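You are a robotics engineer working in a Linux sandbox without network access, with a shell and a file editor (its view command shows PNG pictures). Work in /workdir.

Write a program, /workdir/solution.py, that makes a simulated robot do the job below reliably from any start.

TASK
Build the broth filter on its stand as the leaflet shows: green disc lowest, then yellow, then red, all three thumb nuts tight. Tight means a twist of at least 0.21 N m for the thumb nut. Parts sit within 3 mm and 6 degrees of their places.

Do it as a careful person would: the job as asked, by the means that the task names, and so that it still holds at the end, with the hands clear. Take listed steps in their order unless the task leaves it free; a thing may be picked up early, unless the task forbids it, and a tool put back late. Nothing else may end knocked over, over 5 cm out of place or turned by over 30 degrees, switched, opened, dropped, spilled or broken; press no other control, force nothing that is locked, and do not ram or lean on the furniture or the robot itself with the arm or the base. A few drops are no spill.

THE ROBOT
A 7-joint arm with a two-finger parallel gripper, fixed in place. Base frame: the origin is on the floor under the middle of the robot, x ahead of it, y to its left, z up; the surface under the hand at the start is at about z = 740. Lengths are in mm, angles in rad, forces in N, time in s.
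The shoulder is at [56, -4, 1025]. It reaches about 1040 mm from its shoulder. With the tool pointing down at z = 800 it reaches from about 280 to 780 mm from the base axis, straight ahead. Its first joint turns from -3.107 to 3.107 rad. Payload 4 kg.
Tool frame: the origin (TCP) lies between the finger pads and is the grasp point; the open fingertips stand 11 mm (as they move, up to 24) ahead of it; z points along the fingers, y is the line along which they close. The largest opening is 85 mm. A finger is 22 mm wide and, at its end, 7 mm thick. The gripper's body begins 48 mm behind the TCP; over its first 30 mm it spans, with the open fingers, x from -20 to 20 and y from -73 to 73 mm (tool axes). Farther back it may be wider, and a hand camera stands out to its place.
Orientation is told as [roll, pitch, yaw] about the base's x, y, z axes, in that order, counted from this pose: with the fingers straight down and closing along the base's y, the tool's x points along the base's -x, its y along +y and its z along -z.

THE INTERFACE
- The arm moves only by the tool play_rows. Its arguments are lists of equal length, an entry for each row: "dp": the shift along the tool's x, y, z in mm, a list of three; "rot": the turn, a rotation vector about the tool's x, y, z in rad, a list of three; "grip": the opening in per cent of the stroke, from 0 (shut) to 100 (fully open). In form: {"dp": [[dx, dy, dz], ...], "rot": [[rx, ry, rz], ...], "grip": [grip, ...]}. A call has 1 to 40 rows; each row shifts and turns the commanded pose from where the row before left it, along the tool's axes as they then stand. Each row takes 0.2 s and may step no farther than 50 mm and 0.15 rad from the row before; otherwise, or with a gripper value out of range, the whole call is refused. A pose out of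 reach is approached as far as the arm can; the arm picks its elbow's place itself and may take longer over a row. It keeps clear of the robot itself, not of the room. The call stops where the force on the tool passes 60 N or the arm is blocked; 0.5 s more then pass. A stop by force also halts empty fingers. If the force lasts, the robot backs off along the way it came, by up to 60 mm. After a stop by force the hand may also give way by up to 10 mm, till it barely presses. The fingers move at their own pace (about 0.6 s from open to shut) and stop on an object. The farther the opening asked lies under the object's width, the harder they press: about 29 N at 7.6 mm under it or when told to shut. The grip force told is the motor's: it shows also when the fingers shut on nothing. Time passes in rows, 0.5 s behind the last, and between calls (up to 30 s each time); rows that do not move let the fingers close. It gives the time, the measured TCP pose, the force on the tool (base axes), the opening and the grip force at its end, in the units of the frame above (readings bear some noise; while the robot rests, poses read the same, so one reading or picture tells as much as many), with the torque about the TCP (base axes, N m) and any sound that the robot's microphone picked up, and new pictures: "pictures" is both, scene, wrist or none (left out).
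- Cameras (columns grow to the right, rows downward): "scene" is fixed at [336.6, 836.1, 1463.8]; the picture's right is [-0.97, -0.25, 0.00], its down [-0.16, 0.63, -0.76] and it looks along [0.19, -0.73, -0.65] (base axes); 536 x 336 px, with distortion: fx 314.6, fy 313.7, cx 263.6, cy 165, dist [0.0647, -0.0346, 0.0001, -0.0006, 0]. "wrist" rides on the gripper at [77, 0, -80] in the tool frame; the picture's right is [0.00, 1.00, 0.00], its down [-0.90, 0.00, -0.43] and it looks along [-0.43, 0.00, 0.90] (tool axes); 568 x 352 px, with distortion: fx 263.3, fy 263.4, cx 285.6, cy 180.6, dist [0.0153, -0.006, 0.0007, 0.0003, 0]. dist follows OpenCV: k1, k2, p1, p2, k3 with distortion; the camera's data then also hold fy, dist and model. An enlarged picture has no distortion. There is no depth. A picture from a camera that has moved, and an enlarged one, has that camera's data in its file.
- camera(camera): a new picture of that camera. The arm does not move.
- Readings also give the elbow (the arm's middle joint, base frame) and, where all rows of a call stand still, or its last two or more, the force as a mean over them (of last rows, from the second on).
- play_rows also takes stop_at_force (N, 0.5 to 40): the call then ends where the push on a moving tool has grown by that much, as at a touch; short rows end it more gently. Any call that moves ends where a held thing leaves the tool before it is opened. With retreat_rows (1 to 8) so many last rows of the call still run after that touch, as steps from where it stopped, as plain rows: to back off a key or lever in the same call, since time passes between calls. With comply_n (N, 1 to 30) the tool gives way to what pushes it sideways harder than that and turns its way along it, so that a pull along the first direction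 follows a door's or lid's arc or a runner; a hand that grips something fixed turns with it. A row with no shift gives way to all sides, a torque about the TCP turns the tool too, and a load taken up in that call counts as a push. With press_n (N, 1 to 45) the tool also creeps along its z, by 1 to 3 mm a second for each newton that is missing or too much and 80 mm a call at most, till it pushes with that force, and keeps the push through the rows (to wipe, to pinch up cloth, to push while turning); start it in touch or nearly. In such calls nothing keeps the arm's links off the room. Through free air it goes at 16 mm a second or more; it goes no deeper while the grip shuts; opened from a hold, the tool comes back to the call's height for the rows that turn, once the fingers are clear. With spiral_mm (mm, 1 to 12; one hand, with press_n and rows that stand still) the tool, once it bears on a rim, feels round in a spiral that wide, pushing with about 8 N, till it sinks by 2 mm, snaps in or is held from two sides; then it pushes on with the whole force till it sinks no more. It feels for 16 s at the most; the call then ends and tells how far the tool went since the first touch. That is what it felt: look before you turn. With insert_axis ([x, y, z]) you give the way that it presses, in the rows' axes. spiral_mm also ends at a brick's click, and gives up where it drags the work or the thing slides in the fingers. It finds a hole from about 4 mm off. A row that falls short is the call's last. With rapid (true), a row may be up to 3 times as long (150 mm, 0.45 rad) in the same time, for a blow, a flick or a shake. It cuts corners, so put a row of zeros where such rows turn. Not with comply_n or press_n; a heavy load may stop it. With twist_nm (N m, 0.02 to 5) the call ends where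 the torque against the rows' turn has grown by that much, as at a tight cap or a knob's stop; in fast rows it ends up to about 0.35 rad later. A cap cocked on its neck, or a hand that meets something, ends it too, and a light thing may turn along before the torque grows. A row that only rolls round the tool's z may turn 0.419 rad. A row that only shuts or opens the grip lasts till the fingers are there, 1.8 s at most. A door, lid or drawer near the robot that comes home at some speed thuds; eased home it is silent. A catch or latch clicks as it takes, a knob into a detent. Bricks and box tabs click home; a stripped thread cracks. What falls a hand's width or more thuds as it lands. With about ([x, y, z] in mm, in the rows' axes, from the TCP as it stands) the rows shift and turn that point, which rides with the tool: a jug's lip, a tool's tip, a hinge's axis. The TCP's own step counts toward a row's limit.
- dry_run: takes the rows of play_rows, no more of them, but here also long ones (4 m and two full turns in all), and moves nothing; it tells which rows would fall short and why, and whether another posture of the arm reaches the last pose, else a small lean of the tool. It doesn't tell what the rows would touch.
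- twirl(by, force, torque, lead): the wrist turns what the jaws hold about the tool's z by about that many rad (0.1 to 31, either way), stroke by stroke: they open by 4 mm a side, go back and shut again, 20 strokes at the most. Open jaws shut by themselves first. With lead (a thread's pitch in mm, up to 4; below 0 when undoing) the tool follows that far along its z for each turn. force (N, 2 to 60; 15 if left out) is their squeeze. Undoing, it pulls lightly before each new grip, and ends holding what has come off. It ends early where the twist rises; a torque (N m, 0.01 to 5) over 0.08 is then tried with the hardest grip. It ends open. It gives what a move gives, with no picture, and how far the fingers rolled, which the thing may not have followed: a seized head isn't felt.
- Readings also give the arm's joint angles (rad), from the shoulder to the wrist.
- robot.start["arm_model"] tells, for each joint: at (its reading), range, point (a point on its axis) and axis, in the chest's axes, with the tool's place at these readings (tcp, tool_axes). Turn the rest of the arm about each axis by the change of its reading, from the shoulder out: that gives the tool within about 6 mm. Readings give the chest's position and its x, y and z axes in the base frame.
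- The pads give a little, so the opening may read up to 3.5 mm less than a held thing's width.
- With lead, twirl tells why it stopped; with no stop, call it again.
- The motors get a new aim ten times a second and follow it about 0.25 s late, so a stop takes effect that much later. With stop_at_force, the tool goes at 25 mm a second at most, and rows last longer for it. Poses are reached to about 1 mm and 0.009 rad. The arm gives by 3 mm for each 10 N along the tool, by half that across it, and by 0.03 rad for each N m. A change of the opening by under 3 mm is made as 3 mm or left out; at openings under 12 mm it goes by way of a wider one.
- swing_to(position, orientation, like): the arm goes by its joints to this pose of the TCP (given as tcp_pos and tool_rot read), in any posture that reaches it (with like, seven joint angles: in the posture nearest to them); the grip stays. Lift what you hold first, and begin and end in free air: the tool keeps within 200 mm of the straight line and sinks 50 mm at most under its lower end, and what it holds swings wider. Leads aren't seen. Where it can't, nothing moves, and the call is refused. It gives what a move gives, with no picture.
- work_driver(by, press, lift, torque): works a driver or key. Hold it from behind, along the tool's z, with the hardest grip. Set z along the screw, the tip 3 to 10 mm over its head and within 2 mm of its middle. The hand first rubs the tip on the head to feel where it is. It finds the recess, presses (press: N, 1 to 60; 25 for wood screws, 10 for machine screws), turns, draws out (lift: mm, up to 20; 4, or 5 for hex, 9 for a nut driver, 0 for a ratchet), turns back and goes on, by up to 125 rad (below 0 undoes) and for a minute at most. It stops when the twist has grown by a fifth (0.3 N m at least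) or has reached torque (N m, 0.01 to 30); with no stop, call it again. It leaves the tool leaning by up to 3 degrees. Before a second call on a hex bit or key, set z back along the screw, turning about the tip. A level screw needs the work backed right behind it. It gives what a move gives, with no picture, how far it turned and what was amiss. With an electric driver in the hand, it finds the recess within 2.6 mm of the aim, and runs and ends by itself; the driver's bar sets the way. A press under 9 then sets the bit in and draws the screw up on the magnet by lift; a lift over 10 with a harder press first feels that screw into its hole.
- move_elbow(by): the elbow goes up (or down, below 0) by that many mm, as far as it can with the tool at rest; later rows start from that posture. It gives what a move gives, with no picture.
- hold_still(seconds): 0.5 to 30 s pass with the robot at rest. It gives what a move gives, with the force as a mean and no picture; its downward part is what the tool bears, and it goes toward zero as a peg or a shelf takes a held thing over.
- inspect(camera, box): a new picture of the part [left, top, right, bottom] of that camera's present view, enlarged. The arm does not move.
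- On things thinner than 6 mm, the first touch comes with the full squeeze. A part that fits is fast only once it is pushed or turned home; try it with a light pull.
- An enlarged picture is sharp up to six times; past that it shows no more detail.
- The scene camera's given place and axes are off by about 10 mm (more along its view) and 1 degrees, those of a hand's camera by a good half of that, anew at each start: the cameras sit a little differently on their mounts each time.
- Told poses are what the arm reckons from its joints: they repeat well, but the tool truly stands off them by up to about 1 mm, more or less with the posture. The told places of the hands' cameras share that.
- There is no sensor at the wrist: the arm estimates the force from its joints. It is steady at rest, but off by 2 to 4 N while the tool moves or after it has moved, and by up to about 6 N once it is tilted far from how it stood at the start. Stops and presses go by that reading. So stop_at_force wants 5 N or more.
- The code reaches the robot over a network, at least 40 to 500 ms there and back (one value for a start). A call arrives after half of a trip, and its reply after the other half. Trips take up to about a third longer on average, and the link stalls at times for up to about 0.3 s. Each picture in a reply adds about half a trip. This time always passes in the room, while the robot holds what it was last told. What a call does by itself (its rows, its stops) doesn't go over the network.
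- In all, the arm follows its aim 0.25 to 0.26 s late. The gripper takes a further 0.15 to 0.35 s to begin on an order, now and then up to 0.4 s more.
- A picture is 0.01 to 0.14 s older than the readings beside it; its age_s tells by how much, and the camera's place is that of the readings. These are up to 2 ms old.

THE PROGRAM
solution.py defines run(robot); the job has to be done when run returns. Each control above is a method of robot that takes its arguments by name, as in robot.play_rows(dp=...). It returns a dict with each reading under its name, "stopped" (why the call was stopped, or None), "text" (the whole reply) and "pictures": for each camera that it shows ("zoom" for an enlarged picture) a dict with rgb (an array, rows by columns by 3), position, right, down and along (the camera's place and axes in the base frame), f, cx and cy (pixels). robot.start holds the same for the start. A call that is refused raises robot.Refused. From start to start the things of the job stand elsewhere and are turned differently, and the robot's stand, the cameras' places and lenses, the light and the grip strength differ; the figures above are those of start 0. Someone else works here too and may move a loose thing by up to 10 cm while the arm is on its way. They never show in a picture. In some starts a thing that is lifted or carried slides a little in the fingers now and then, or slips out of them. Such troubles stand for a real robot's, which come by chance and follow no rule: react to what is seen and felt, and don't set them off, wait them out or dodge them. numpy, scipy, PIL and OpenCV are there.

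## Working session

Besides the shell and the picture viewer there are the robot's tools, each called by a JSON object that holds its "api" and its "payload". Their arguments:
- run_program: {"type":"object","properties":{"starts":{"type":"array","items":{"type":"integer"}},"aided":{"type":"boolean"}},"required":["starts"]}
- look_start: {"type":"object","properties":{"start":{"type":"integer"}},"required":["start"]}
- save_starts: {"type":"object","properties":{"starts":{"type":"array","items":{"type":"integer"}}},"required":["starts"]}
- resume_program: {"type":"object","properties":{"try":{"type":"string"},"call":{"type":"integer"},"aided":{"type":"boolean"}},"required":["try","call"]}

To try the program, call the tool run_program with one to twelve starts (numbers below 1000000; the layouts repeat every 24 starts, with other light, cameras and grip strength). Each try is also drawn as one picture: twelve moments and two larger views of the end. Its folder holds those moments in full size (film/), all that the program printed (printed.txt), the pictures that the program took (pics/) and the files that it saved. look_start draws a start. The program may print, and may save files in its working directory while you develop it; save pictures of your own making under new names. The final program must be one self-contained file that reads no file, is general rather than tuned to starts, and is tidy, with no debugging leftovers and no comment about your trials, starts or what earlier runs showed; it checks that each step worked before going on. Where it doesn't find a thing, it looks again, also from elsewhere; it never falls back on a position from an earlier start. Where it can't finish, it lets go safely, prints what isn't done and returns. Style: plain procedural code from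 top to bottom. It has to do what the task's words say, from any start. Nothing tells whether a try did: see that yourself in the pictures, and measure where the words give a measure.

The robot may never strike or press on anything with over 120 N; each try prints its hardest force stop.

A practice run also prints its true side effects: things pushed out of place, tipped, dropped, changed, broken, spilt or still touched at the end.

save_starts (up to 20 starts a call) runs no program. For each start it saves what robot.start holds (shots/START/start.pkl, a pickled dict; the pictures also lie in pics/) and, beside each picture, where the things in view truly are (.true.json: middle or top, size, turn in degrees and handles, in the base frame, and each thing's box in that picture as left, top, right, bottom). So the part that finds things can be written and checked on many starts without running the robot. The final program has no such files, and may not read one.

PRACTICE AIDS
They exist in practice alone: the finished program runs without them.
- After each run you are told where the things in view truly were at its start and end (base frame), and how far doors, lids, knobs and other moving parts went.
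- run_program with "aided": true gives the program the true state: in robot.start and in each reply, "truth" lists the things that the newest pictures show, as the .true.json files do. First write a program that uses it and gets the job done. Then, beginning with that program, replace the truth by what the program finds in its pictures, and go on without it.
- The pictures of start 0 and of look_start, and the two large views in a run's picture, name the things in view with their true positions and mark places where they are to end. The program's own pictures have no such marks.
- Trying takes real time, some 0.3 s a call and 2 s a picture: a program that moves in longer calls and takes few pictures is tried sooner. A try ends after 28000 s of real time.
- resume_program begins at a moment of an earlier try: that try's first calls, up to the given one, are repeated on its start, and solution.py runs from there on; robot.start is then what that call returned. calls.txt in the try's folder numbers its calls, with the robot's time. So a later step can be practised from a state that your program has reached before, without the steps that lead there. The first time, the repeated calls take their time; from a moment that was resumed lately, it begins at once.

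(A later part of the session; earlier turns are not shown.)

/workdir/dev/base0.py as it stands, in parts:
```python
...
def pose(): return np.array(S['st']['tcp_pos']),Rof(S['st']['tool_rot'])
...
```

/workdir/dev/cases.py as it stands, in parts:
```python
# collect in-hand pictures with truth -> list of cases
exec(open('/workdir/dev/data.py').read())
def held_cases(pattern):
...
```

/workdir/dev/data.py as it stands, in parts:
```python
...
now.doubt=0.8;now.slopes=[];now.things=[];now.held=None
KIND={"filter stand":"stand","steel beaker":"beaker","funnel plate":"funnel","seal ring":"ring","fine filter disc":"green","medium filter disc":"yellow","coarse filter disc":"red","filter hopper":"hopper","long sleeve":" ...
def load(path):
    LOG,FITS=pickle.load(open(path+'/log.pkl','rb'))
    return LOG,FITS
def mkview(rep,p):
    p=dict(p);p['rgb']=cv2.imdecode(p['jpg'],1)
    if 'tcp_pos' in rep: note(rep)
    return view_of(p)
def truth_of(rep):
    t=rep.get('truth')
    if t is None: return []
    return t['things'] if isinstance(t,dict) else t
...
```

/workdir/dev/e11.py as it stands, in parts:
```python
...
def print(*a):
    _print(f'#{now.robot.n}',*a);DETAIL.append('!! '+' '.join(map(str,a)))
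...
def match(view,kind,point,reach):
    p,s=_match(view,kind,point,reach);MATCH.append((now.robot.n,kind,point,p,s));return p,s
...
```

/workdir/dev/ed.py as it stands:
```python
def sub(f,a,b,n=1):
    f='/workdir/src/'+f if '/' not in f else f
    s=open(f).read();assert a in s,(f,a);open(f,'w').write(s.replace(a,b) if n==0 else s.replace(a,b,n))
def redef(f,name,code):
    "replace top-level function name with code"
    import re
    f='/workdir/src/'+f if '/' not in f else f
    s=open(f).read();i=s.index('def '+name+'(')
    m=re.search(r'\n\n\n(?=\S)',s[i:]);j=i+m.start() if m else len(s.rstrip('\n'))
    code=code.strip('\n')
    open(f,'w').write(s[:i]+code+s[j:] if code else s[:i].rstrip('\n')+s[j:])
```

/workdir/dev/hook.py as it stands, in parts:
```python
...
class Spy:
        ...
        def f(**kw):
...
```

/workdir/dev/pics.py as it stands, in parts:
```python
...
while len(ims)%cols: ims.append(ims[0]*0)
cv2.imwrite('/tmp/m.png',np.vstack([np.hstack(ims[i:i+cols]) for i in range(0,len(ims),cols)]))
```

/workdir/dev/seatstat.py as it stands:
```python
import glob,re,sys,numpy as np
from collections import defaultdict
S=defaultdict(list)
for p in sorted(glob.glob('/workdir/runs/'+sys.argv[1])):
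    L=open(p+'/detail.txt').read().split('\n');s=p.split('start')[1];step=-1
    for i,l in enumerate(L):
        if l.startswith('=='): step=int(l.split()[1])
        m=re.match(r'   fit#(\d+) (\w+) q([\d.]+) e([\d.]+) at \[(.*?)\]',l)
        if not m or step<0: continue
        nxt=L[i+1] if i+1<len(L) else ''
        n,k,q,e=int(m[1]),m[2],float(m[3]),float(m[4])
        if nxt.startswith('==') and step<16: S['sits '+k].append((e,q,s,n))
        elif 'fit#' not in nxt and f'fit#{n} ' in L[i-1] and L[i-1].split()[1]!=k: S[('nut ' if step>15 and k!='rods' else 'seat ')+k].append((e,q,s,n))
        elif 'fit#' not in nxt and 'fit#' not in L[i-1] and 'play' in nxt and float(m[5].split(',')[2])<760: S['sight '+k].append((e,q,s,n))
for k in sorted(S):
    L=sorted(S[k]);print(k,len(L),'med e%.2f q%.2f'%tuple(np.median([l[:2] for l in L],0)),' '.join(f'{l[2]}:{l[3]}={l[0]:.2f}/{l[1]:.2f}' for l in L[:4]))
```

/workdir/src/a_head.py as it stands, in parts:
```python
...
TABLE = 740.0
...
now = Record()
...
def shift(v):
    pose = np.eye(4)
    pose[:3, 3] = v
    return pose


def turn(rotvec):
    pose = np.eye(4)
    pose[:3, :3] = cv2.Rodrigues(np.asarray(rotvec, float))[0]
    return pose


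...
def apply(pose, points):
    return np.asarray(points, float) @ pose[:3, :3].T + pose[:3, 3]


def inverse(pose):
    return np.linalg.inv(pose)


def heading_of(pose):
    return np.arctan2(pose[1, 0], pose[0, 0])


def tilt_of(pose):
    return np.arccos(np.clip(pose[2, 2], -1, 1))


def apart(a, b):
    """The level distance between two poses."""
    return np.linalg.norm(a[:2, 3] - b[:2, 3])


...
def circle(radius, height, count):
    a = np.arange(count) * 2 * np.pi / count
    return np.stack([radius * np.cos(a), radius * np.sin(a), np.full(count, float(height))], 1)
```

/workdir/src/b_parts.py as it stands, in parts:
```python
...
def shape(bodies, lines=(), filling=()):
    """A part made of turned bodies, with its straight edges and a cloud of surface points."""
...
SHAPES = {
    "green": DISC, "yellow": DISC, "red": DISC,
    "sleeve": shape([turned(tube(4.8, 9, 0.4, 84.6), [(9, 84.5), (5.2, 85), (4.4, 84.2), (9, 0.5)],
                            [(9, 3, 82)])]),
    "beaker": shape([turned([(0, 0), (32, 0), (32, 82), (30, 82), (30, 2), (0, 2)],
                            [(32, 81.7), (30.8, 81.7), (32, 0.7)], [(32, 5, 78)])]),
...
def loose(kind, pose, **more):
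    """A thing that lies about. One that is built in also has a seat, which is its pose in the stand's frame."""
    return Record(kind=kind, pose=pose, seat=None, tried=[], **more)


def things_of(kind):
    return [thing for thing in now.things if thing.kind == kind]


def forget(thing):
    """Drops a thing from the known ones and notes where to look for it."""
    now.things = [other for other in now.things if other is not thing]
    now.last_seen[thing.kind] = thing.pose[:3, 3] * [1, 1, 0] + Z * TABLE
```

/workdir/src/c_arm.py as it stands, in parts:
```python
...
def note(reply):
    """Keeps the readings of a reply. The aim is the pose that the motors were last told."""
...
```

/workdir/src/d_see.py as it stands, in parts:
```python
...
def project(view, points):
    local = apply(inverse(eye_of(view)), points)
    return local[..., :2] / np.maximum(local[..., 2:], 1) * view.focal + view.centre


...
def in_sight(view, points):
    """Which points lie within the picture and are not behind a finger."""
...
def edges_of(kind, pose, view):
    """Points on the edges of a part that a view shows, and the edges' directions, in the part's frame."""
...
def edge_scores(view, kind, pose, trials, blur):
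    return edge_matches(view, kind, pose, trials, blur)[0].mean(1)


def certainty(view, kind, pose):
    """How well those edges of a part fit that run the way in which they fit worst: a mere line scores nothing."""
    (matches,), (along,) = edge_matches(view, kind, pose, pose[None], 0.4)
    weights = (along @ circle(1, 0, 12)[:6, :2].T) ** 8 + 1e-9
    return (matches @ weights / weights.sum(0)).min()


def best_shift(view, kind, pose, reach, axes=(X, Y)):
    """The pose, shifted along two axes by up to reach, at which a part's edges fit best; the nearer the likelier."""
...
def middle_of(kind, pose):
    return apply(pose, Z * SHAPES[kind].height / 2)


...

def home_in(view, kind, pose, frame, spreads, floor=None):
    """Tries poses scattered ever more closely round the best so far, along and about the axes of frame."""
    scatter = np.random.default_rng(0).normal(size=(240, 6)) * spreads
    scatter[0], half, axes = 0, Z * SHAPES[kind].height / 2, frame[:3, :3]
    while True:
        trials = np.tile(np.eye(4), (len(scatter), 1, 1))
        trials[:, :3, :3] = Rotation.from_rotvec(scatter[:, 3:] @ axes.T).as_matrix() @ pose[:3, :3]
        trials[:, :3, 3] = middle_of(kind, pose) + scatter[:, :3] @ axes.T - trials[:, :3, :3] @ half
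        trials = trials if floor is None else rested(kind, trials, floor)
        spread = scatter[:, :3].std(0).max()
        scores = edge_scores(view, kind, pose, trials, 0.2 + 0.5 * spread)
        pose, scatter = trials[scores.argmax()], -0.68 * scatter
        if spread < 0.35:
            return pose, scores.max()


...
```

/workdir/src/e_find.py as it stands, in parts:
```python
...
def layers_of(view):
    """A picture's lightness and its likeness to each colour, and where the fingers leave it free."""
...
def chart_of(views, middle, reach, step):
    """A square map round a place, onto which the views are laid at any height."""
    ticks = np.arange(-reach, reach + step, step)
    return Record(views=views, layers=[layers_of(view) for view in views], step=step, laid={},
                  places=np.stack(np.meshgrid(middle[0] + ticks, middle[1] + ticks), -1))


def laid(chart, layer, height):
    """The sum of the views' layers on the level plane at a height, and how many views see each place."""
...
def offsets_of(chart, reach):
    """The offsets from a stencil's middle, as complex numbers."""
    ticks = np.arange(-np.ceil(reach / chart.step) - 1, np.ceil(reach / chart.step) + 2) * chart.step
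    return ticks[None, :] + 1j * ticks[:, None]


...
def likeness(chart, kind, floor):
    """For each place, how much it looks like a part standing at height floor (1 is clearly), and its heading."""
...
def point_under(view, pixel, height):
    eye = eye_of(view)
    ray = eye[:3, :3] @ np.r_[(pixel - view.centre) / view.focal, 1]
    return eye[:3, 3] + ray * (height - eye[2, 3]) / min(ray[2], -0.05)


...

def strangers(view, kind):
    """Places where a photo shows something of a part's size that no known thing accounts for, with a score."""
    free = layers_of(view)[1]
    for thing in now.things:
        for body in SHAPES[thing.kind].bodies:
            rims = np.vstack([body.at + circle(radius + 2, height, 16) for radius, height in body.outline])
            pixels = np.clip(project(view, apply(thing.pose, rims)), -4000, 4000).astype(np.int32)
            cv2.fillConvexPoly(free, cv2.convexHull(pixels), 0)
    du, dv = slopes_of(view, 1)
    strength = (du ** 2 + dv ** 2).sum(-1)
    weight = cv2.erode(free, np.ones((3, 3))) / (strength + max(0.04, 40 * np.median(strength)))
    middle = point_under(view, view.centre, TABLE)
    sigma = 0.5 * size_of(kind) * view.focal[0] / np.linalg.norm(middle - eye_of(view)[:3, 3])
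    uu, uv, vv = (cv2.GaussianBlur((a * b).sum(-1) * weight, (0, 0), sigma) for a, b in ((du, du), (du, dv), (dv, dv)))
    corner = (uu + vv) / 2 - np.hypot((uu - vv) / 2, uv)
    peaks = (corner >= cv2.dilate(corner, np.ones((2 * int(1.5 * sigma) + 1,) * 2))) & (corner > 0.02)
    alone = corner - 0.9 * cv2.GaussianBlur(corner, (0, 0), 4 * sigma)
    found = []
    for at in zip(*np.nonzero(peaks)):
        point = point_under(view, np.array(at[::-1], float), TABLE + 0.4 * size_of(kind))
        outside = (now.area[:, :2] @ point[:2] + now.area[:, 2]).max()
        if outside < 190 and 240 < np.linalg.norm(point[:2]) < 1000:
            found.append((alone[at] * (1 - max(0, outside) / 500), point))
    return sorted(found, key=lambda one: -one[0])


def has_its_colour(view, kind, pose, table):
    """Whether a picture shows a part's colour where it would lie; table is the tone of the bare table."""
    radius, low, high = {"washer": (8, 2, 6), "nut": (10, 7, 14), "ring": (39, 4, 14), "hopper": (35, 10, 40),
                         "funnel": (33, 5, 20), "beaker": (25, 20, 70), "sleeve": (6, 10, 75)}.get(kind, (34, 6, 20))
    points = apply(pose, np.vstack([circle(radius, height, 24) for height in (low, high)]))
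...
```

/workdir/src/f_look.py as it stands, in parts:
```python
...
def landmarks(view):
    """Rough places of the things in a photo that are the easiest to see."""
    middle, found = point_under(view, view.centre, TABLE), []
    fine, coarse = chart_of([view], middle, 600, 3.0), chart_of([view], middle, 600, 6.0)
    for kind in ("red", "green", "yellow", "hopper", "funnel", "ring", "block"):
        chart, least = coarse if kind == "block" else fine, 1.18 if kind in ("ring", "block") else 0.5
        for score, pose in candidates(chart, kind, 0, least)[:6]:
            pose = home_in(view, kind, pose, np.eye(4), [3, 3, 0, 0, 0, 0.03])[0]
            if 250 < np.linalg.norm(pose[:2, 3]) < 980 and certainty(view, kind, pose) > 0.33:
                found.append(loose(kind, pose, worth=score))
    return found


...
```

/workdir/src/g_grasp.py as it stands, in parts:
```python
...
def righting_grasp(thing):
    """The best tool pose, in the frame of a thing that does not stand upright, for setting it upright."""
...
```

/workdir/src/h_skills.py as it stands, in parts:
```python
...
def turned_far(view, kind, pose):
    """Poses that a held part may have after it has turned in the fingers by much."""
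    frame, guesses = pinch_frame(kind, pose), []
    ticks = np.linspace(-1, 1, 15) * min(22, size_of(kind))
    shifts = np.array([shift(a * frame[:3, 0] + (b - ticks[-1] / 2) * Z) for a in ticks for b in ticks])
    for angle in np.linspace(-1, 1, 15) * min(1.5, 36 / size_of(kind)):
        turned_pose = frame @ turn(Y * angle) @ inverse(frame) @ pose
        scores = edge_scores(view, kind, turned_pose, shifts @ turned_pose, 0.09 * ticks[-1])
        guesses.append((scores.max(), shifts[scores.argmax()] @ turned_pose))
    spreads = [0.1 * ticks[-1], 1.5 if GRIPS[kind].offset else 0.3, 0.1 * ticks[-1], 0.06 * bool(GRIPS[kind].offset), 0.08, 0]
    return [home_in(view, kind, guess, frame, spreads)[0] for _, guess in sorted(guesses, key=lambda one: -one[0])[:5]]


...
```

```bash
cd /workdir && python - <<'EOF'
exec(open('/workdir/dev/data.py').read())
for s in (1,7,4,22):
    LOG,F=load(f'runs/035_start{s}');last=None;out=[]
    for n,name,kw,rep,pics in LOG:
        for t in truth_of(rep):
            if t['name']=='filter stand' and pics:
                c=(*t['centre'][:2],t['yaw'])
                if last is None or np.abs(np.subtract(c,last)).max()>1.5: out.append(f'{n}:{c[0]:.0f},{c[1]:.0f},{c[2]:.0f}');last=c
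    print(s,' '.join(out))
EOF
grep -v 'fit#' runs/035_start7/detail.txt | sed -n '/== 17/,/#455 /p' | tail -9 | cut -c1-140
```

```text
1 0:389,371,-42 483:378,371,-45
7 0:504,369,-118 426:505,368,-120 452:506,372,-124 454:504,377,-120
4 0:387,256,-142
22 0:459,288,-44 424:457,289,-45
   #446 t931.6 play_rows n1  p[489.3, 451.8, 1043.2] F[0.3, -0.8, 0.5] g27.3 q3=-0.054 
   #447 t933.3 play_rows n5 {'stop_at_force': 8} p[490.3, 451.5, 1036.9] F[1.3, -0.2, 6.2] g27.3 q3=-0.054 
   #448 t947.0 play_rows n2 {'press_n': 8, 'spiral_mm': 5, 'insert_axis': [0.008999878500492074, -0.0049997766689033225, 0.9999470008056617]
   #449 t950.5 play_rows n14  p[497.8, 455.4, 1032.2] F[9.0, 8.0, 8.1] g27.3 q3=0.164 
   #450 t953.0 play_rows n1  p[498.6, 456.7, 1031.1] F[1.0, -1.2, 2.2] g35.1 q3=0.164 mean force: [1.06, -1.16, 2.22]
   #451 t954.0 play_rows n1  p[488.9, 454.1, 1027.2] F[5.2, -3.2, 2.4] g35.7 q3=0.164 
   #453 t957.7 play_rows n14  p[489.4, 456.4, 1027.0] F[9.0, 3.5, 0.9] g36.0 q3=-0.14 
!! nut: the stand is not where it was
   #455 t959.5 play_rows n3  p[485.6, 456.4, 1065.7] F[1.4, 0.7, -0.2] g35.1 q3=-0.138 
```

```bash
cd /workdir
cat > /tmp/t.py <<'EOF'
exec(open('/workdir/dev/data.py').read())
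for s,true in ((15,(744,202,749)),(17,(361,-523,760))):
    M=pickle.load(open(f'runs/035_start{s}/match.pkl','rb'))
    M=[m for m in M if m[1]=='sleeve']
    print(s,len(M),'near:',[(m[0],np.linalg.norm(m[2]-true).round(),np.linalg.norm(middle_of('sleeve',m[3])-true).round(),round(m[4],2)) for m in M if np.linalg.norm(m[2]-true)<70][:10])
    print(' false:',[(m[0],middle_of('sleeve',m[3]).round().tolist(),round(np.degrees(tilt_of(m[3]))),round(m[4],2)) for m in M if m[4]>0.43 and np.linalg.norm(middle_of('sleeve',m[3])-true)>15][:8])
    LOG,F=load(f'runs/035_start{s}')
    print([(t['centre'],t['yaw'],t['tilt'],t['size']) for r in LOG[-120::60] for t in truth_of(r[3]) if t['name']=='long sleeve' and t['centre'][2]<790][:1], [r[0] for r in LOG if r[1]=='camera' and r[0]>100][:8])
EOF
python /tmp/t.py | sed 's/np.float[0-9]*(\([^)]*\))/\1/g'
```

```text
15 333 near: [(218, 40.0, 8.0, 0.21), (570, 41.0, 9.0, 0.32)]
 false: [(123, [829.0, 246.0, 750.0], 89, 0.54), (140, [877.0, 261.0, 759.0], 75, 0.44), (157, [704.0, 153.0, 763.0], 87, 0.5), (191, [661.0, 523.0, 758.0], 78, 0.55), (198, [177.0, 180.0, 752.0], 86, 0.47), (230, [332.0, 441.0, 806.0], 0, 0.43), (235, [265.0, 165.0, 750.0], 89, 0.53), (254, [649.0, 537.0, 754.0], 83, 0.43)]
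[([744.0, 202.0, 748.0], 15.0, 90, [18.0, 18.0, 85.0])] [121, 130, 138, 147, 156, 165, 173, 182]
17 172 near: [(157, 55.0, 68.0, 0.35), (171, 56.0, 64.0, 0.14), (175, 50.0, 6.0, 0.38), (180, 56.0, 68.0, 0.28), (202, 54.0, 50.0, 0.07), (236, 54.0, 6.0, 0.34), (314, 55.0, 68.0, 0.36), (317, 50.0, 12.0, 0.43), (330, 56.0, 47.0, 0.07), (334, 50.0, 6.0, 0.34)]
 false: [(163, [671.0, -539.0, 750.0], 88, 0.45), (191, [512.0, -544.0, 751.0], 88, 0.49), (233, [709.0, -239.0, 782.0], 0, 0.44), (252, [575.0, -43.0, 750.0], 89, 0.46), (262, [572.0, -42.0, 749.0], 89, 0.48), (289, [576.0, -36.0, 780.0], 80, 0.55), (321, [671.0, -539.0, 750.0], 88, 0.44), (350, [511.0, -543.0, 763.0], 88, 0.49)]
[([361.0, -523.0, 760.0], 38.0, 90, [18.0, 18.0, 85.0])] [154, 162, 170, 178, 187, 199, 207, 215]
```

```bash
cd /workdir && cat > dev/state.py <<'EOF'
exec(open('/workdir/dev/data.py').read())
def state(run,label):
    C=pickle.load(open(f'/workdir/runs/{run}/ckpt.pkl','rb'))
    for n,b in C.items():
        l,d=pickle.loads(b)
        if l==label: vars(now).update(d);now.slopes=[];return n
EOF
cat > /tmp/t.py <<'EOF'
exec(open('/workdir/dev/state.py').read())
for run in ('035_start11','035_start6','035_start17'):
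    state(run,15 if run.endswith('11') else 0)
    b=things_of('block')[0]
    for w in things_of('washer')+things_of('nut'):
        if w.seat is None and tilt_of(w.pose)>0.2:
            loc=inverse(b.pose)@w.pose
            print(run,w.kind,'mid in block',middle_of(w.kind,loc).round(1),'axis',loc[:3,2].round(2),'r',np.hypot(*w.pose[:2,3]).round())
            print('   near',[(t.kind,(apply(inverse(b.pose),t.pose[:3,3])).round().tolist()) for t in now.things if t is not w and apart(t.pose,w.pose)<70 and t.kind!='block'])
            try: g=righting_grasp(w);T=w.pose@g;print('   ok',np.degrees(np.pi-tilt_of(T)).round(),apply(inverse(T),middle_of(w.kind,w.pose)).round(1))
            except Trouble as e: print('  ',e)
EOF
python /tmp/t.py; python - <<'EOF'
exec(open('/workdir/dev/data.py').read())
LOG,F=load('runs/035_start11')
c=[f for f in F if f[1]=='conf' and f[2]=='washer' and tilt_of(f[3])>.3];print([(f[0],middle_of('washer',f[3]).round(1).tolist(),f[4]) for f in c])
print([t for r in LOG[:70] for t in truth_of(r[3]) if t['name']=='thick washer' and t['tilt']>10][:1])
EOF
```

```text
[(55, [637.8, -107.0, 751.3], np.True_)]
[{'name': 'thick washer', 'centre': [636.0, -107.0, 751.0], 'size': [22.0, 22.0, 8.0], 'yaw': -33.0, 'tilt': 61, 'foot_top_z': [736.0, 765.0]}]Traceback (most recent call last):
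  File "/tmp/t.py", line 4, in <module>
    b=things_of('block')[0]
      ~~~~~~~~~~~~~~~~~~^^^
IndexError: list index out of range
```

```bash
cd /workdir && grep '^==' runs/035_start11/detail.txt | tail -2; sed -i "s/state(run,15 if run.endswith('11') else 0)/state(run,13 if run.endswith('11') else 0)/" /tmp/t.py; python /tmp/t.py; grep '^!!' runs/035_start11/detail.txt | uniq -c
```

```text
== 13 call 289 t 672.9
== 14 call 306 t 705.9
035_start11 washer mid in block [-86.8  -2.2  11.3] axis [-0.86 -0.09  0.5 ] r 649.0
   near [('peg', [-55.0, -44.0, 12.0])]
   the washer cannot be reached as it lies
035_start11 nut mid in block [96.7 32.4 11.7] axis [0.51 0.49 0.71] r 757.0
   near []
   the nut cannot be reached as it lies
035_start6 washer mid in block [89.9 30.1 11.1] axis [ 1.   -0.01 -0.02] r 623.0
   near []
   ok 17.0 [-7.2 -0.  19.1]
035_start17 washer mid in block [-29.2  67.7  23.3] axis [0.07 0.87 0.48] r 615.0
   near []
   ok 26.0 [-0.1  0.  19.2]
      7 !! washer: the washer cannot be reached as it lies
      1 !! STOPPED the washer could not be put in place
      1 !! cpu 115 calls 375
```

```bash
cd /workdir
python - <<'EOF'
import sys;sys.path.insert(0,'dev')
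from ed import *
sub('d_see.py','def home_in(view, kind, pose, frame, spreads, floor=None):','def home_in(views, kind, pose, frame, spreads, floor=None):')
sub('d_see.py','scores = edge_scores(view, kind, pose, trials, 0.2 + 0.5 * spread)','scores = np.mean([edge_scores(view, kind, pose, trials, 0.2 + 0.5 * spread) for view in views], axis=0)')
for f in ('e_find.py','f_look.py','h_skills.py'): sub(f,'home_in(view, ','home_in([view], ',0)
redef('e_find.py','rim','''
def edge_field(chart, height):
    """The edges on a level plane as complex numbers: the angle is twice that of the way across them."""
    sums = laid(chart, "light", height)
    light = sums[..., 0] / np.maximum(sums[..., 1], 0.1)
    slope = (cv2.Sobel(light, -1, 1, 0) + 1j * cv2.Sobel(light, -1, 0, 1)) / 8
    return slope ** 2 / (np.abs(slope) ** 2 + 0.03 ** 2)


def rim(chart, height, radius):
    """How much of a circle round each place shows as an edge."""
    edge, at = edge_field(chart, height), offsets_of(chart, radius + 4)
    stencil = np.exp(-0.5 * ((np.abs(at) - radius) / chart.step) ** 2)
    stencil = stencil * np.exp(2j * np.angle(at)) / stencil.sum()
    return cv2.filter2D(edge.real, -1, stencil.real) + cv2.filter2D(edge.imag, -1, stencil.imag)


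def bar(chart, height):
    """How much each place looks like the middle of a lying sleeve, whose sides end where it does, and its heading."""
    edge = edge_field(chart, height) * cv2.erode(np.minimum(laid(chart, "light", height)[..., 1], 1), np.ones((3, 3)))
    headings, scores = np.radians(np.arange(0, 180, 6)), []
    for heading in headings:
        at = offsets_of(chart, 24) * np.exp(-1j * heading)
        lengthwise = -(edge * np.exp(-2j * heading)).real.astype(np.float32)

        def means(length, width, places):
            stencil = ((np.abs(at.real) < length / 2) & (np.abs(at.imag) < width / 2)).astype(np.float32)
            mean = cv2.filter2D(lengthwise, -1, stencil / stencil.sum())
            steps = np.round(np.array(places) * np.exp(1j * heading) / chart.step)
            return np.array([np.roll(mean, (-int(step.imag), -int(step.real)), (0, 1)) for step in steps])

        flanks = means(26, 6, [along + 1j * side for along in (-27, 0, 27) for side in (-8, 8)])
        beyond, ends = means(20, 22, [-58, 58]), means(7, 12, [-43, 43])
        scores.append((flanks.min(0) + flanks.mean(0)) / 2 - np.maximum(beyond.max(0), 0) - 0.4 * ends.mean(0))
    return np.max(scores, axis=0), headings[np.argmax(scores, axis=0)]
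''')
redef('e_find.py','candidates','''
def peaks_of(chart, score, heading, spacing, least, floor):
    """The highest places of a map, best first, as (score, pose)."""
    size, score = 2 * int(spacing / chart.step) + 1, score.astype(np.float32)
    peaks = np.nonzero((score >= cv2.dilate(score, np.ones((size, size), np.uint8))) & (score > least))
    found = [(score[at], shift([*chart.places[at], TABLE + floor]) @ turn(Z * heading[at])) for at in zip(*peaks)]
    return sorted(found, key=lambda one: -one[0])


def candidates(chart, kind, floor=0.0, least=0.5):
    """The likeliest places of a kind of part, best first, as (likeness, pose)."""
    score, heading = likeness(chart, kind, floor)
    chart.laid = {}
    return peaks_of(chart, score, heading, 18 if kind == "sleeve" else 50, least, floor)
''')
sub('e_find.py','''def strangers(view, kind):
    """Places where a photo shows something of a part's size that no known thing accounts for, with a score."""
    free = layers_of(view)[1]
''','''def unexplained(view):
    """Where a photo shows neither a finger nor a known thing."""
    free = layers_of(view)[1]
''')
sub('e_find.py','''            cv2.fillConvexPoly(free, cv2.convexHull(pixels), 0)
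''','''            cv2.fillConvexPoly(free, cv2.convexHull(pixels), 0)
    return free


def strayed_by(point):
    """How far a point lies outside the area that the things span; endless where the arm cannot take a thing."""
    if not 240 < np.linalg.norm(point[:2]) < 1000:
        return np.inf
    return max(0.0, (now.area[:, :2] @ point[:2] + now.area[:, 2]).max())


def lying_sleeves(view):
    """Rough poses of sleeves that a photo may show lying, likeliest first."""
    chart = chart_of([view], point_under(view, view.centre, TABLE), 420, 2.0)
    chart.layers = [(chart.layers[0][0], unexplained(view))]
    found = peaks_of(chart, *bar(chart, 12), 30, 0.15, 12)
    return [pose @ turn(Y * np.pi / 2) @ shift(-Z * SHAPES["sleeve"].height / 2) for _, pose in found
            if strayed_by(pose[:3, 3]) < 250]


def strangers(view, kind):
    """Places where a photo shows something of a part's size that no known thing accounts for, with a score."""
''')
sub('e_find.py','cv2.erode(free, np.ones((3, 3))) / (strength','cv2.erode(unexplained(view), np.ones((3, 3))) / (strength')
sub('e_find.py','''        outside = (now.area[:, :2] @ point[:2] + now.area[:, 2]).max()
        if outside < 190 and 240 < np.linalg.norm(point[:2]) < 1000:
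            found.append((alone[at] * (1 - max(0, outside) / 500), point))
''','''        if strayed_by(point) < 250:
            found.append((alone[at] * (1 - strayed_by(point) / 500), point))
''')
EOF
cat > dev/t_bar.py <<'EOF'
exec(open('/workdir/dev/state.py').read())
import time
for s,true,lab in ((15,(744,202,749),2),(17,(361,-523,760),0)):
    state(f'035_start{s}',lab)
    S=sorted([t for t in things_of('sleeve') if t.seat is None],key=lambda t:apart(t.pose,shift(now.shoulder)));forget(S[0]);now.things.append(loose('peg',S[0].pose))
    LOG,F=load(f'runs/035_start{s}')
    c=0
    for n,name,kw,rep,pics in LOG:
        if 'tcp_pos' in rep: note(rep)
        if name=='camera' and n>112 and c<14:
            c+=1;v=mkview(rep,pics['wrist']);t0=time.time()
            chart=chart_of([v],point_under(v,v.centre,TABLE),420,2.0);chart.layers=[(chart.layers[0][0],unexplained(v))]
            P=[p for p in peaks_of(chart,*bar(chart,12),30,0.15,12) if strayed_by(p[1][:3,3])<250]
            print(s,n,'vis' if in_sight(v,np.array([true],float))[0] else '-',' '.join(('*%.2f(%.0f,%.0f)'%(sc,np.linalg.norm(p[:2,3]-true[:2]),np.degrees(heading_of(p))) if np.linalg.norm(p[:2,3]-true[:2])<25 else '%.2f'%sc) for sc,p in P[:7]),'%.1fs'%(time.time()-t0))
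EOF
python dev/t_bar.py
```

```text
15 121 vis *0.75(5,102) 0.55 0.53 0.41 0.39 0.32 0.31 0.5s
15 130 vis *0.94(3,102) 0.63 0.56 0.46 0.44 0.39 0.35 0.5s
15 138 vis *0.90(4,114) 0.84 0.59 0.45 0.43 0.43 0.40 0.5s
15 147 vis *0.95(3,114) 0.64 0.53 0.52 0.42 0.41 0.39 0.5s
15 156 vis *0.89(3,102) 0.58 0.58 0.48 0.47 0.45 0.40 0.5s
15 165 vis *0.61(16,108) 0.41 0.38 0.33 0.30 0.30 0.30 0.5s
15 173 - 0.43 0.41 0.39 0.32 0.32 0.32 0.31 0.5s
15 182 - 0.78 0.69 0.66 0.59 0.55 0.46 0.39 0.5s
15 190 vis *0.81(1,102) 0.41 0.39 0.38 0.38 0.34 0.33 0.5s
15 197 - 0.65 0.54 0.46 0.43 0.42 0.37 0.32 0.5s
15 205 - 0.51 0.45 0.41 0.31 0.30 0.30 0.28 0.5s
15 213 - 0.65 0.43 0.43 0.43 0.43 0.40 0.38 0.5s
15 221 - 0.60 0.43 0.41 0.39 0.37 0.36 0.35 0.5s
15 229 - 0.48 0.44 0.37 0.36 0.33 0.30 0.29 0.5s
17 154 vis *0.80(1,126) 0.39 0.37 0.36 0.35 0.34 0.32 0.5s
17 162 vis *0.90(7,120) 0.57 0.54 0.48 0.43 0.43 0.40 0.5s
17 170 vis *0.86(5,120) 0.41 0.38 0.37 0.32 0.27 0.26 0.5s
17 178 vis *0.61(11,132) 0.44 0.44 0.44 0.39 0.36 0.30 0.6s
17 187 - 0.64 0.62 0.60 0.58 0.58 0.55 0.45 0.5s
17 199 vis *0.67(5,126) 0.44 0.44 0.43 0.38 0.37 0.35 0.5s
17 207 vis *0.87(5,120) 0.58 0.58 0.53 0.39 0.38 0.37 0.5s
17 215 - 0.78 0.68 0.66 0.65 0.64 0.50 0.48 0.5s
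17 224 - 0.43 0.39 0.37 0.36 0.36 0.33 0.30 0.5s
17 232 vis *0.87(4,120) 0.51 0.49 0.43 0.39 0.37 0.35 0.5s
17 240 - 0.72 0.52 0.36 0.34 0.31 0.30 0.29 0.5s
17 248 - 0.62 0.52 0.50 0.48 0.41 0.39 0.38 0.5s
17 259 - 0.60 0.56 0.54 0.44 0.43 0.43 0.42 0.5s
17 270 - 0.52 0.42 0.34 0.32 0.32 0.31 0.29 0.5s
```

```bash
cd /workdir && cat > /tmp/t.py <<'EOF'
exec(open('/workdir/dev/state.py').read())
ims=[]
for s,true,yaw,lab,ns in ((15,(744,202,749),105,2,(218,570)),(17,(361,-523,761),128,0,(175,236,317,334))):
    state(f'035_start{s}',lab)
    LOG,F=load(f'runs/035_start{s}')
    for n,name,kw,rep,pics in LOG:
        if 'tcp_pos' in rep: note(rep)
        if n in ns:
            v=mkview(rep,pics['zoom']);out=[]
            for dx,dy,da in ((0,0,0),(10,5,.12),(-6,12,-.14)):
                p=shift(np.add(true,[dx,dy,0]))@turn(Z*(np.radians(yaw)+da))@turn(Y*np.pi/2)@shift(-Z*42.5)
                p=best_shift(v,'sleeve',p,14)
                p,e=home_in([v],'sleeve',p,np.eye(4),[4,4,0,0.03,0.03,0.1],true[2]-9)
                out.append('%.1f e%.2f c%.2f'%(np.linalg.norm(middle_of('sleeve',p)-true),e,certainty(v,'sleeve',p)))
            print(s,n,out)
            k=300/v.rgb.shape[1];im=cv2.resize(v.rgb[...,::-1],None,fx=k,fy=k,interpolation=cv2.INTER_AREA);im=(255*(im/255.)**0.7).astype('u1')
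            for u in project(v,apply(p,edges_of('sleeve',p,v)[0]))[::2]: cv2.circle(im,tuple(np.round(u*k).astype(int).tolist()),0,(0,0,255),-1)
            c=np.zeros((200,300,3),'u1');c[:min(200,im.shape[0])]=im[:200];ims.append(c)
cv2.imwrite('/tmp/m.png',np.hstack(ims[1:5]))
EOF
python /tmp/t.py
```

```text
15 218 ['1.1 e0.65 c0.61', '4.5 e0.66 c0.62', '4.4 e0.60 c0.56']
15 570 ['2.6 e0.66 c0.61', '2.7 e0.66 c0.62', '1.4 e0.65 c0.61']
17 175 ['1.9 e0.52 c0.40', '0.9 e0.53 c0.38', '3.7 e0.54 c0.36']
17 236 ['6.4 e0.34 c0.24', '5.8 e0.34 c0.22', '9.2 e0.36 c0.27']
17 317 ['2.3 e0.49 c0.43', '3.0 e0.48 c0.39', '2.3 e0.49 c0.42']
17 334 ['2.0 e0.51 c0.36', '4.7 e0.54 c0.36', '0.8 e0.53 c0.39']
```

View /tmp/m.png

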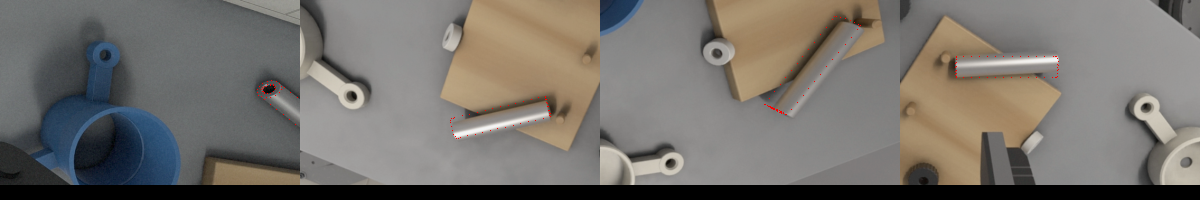

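```bash
cd /workdir && grep 'fit#28[1-5]' runs/035_start1/detail.txt | grep ring | cut -c1-120; python dev/pics.py 3 0.7 035_start1:281 :283 6:267
```

```text
   fit#281 ring q0.28 e0.29 at [376.0, 365.4, 925.3] moved [0.2, -0.1, 0.0] turn [0.0, 0.0, 0.0]
```

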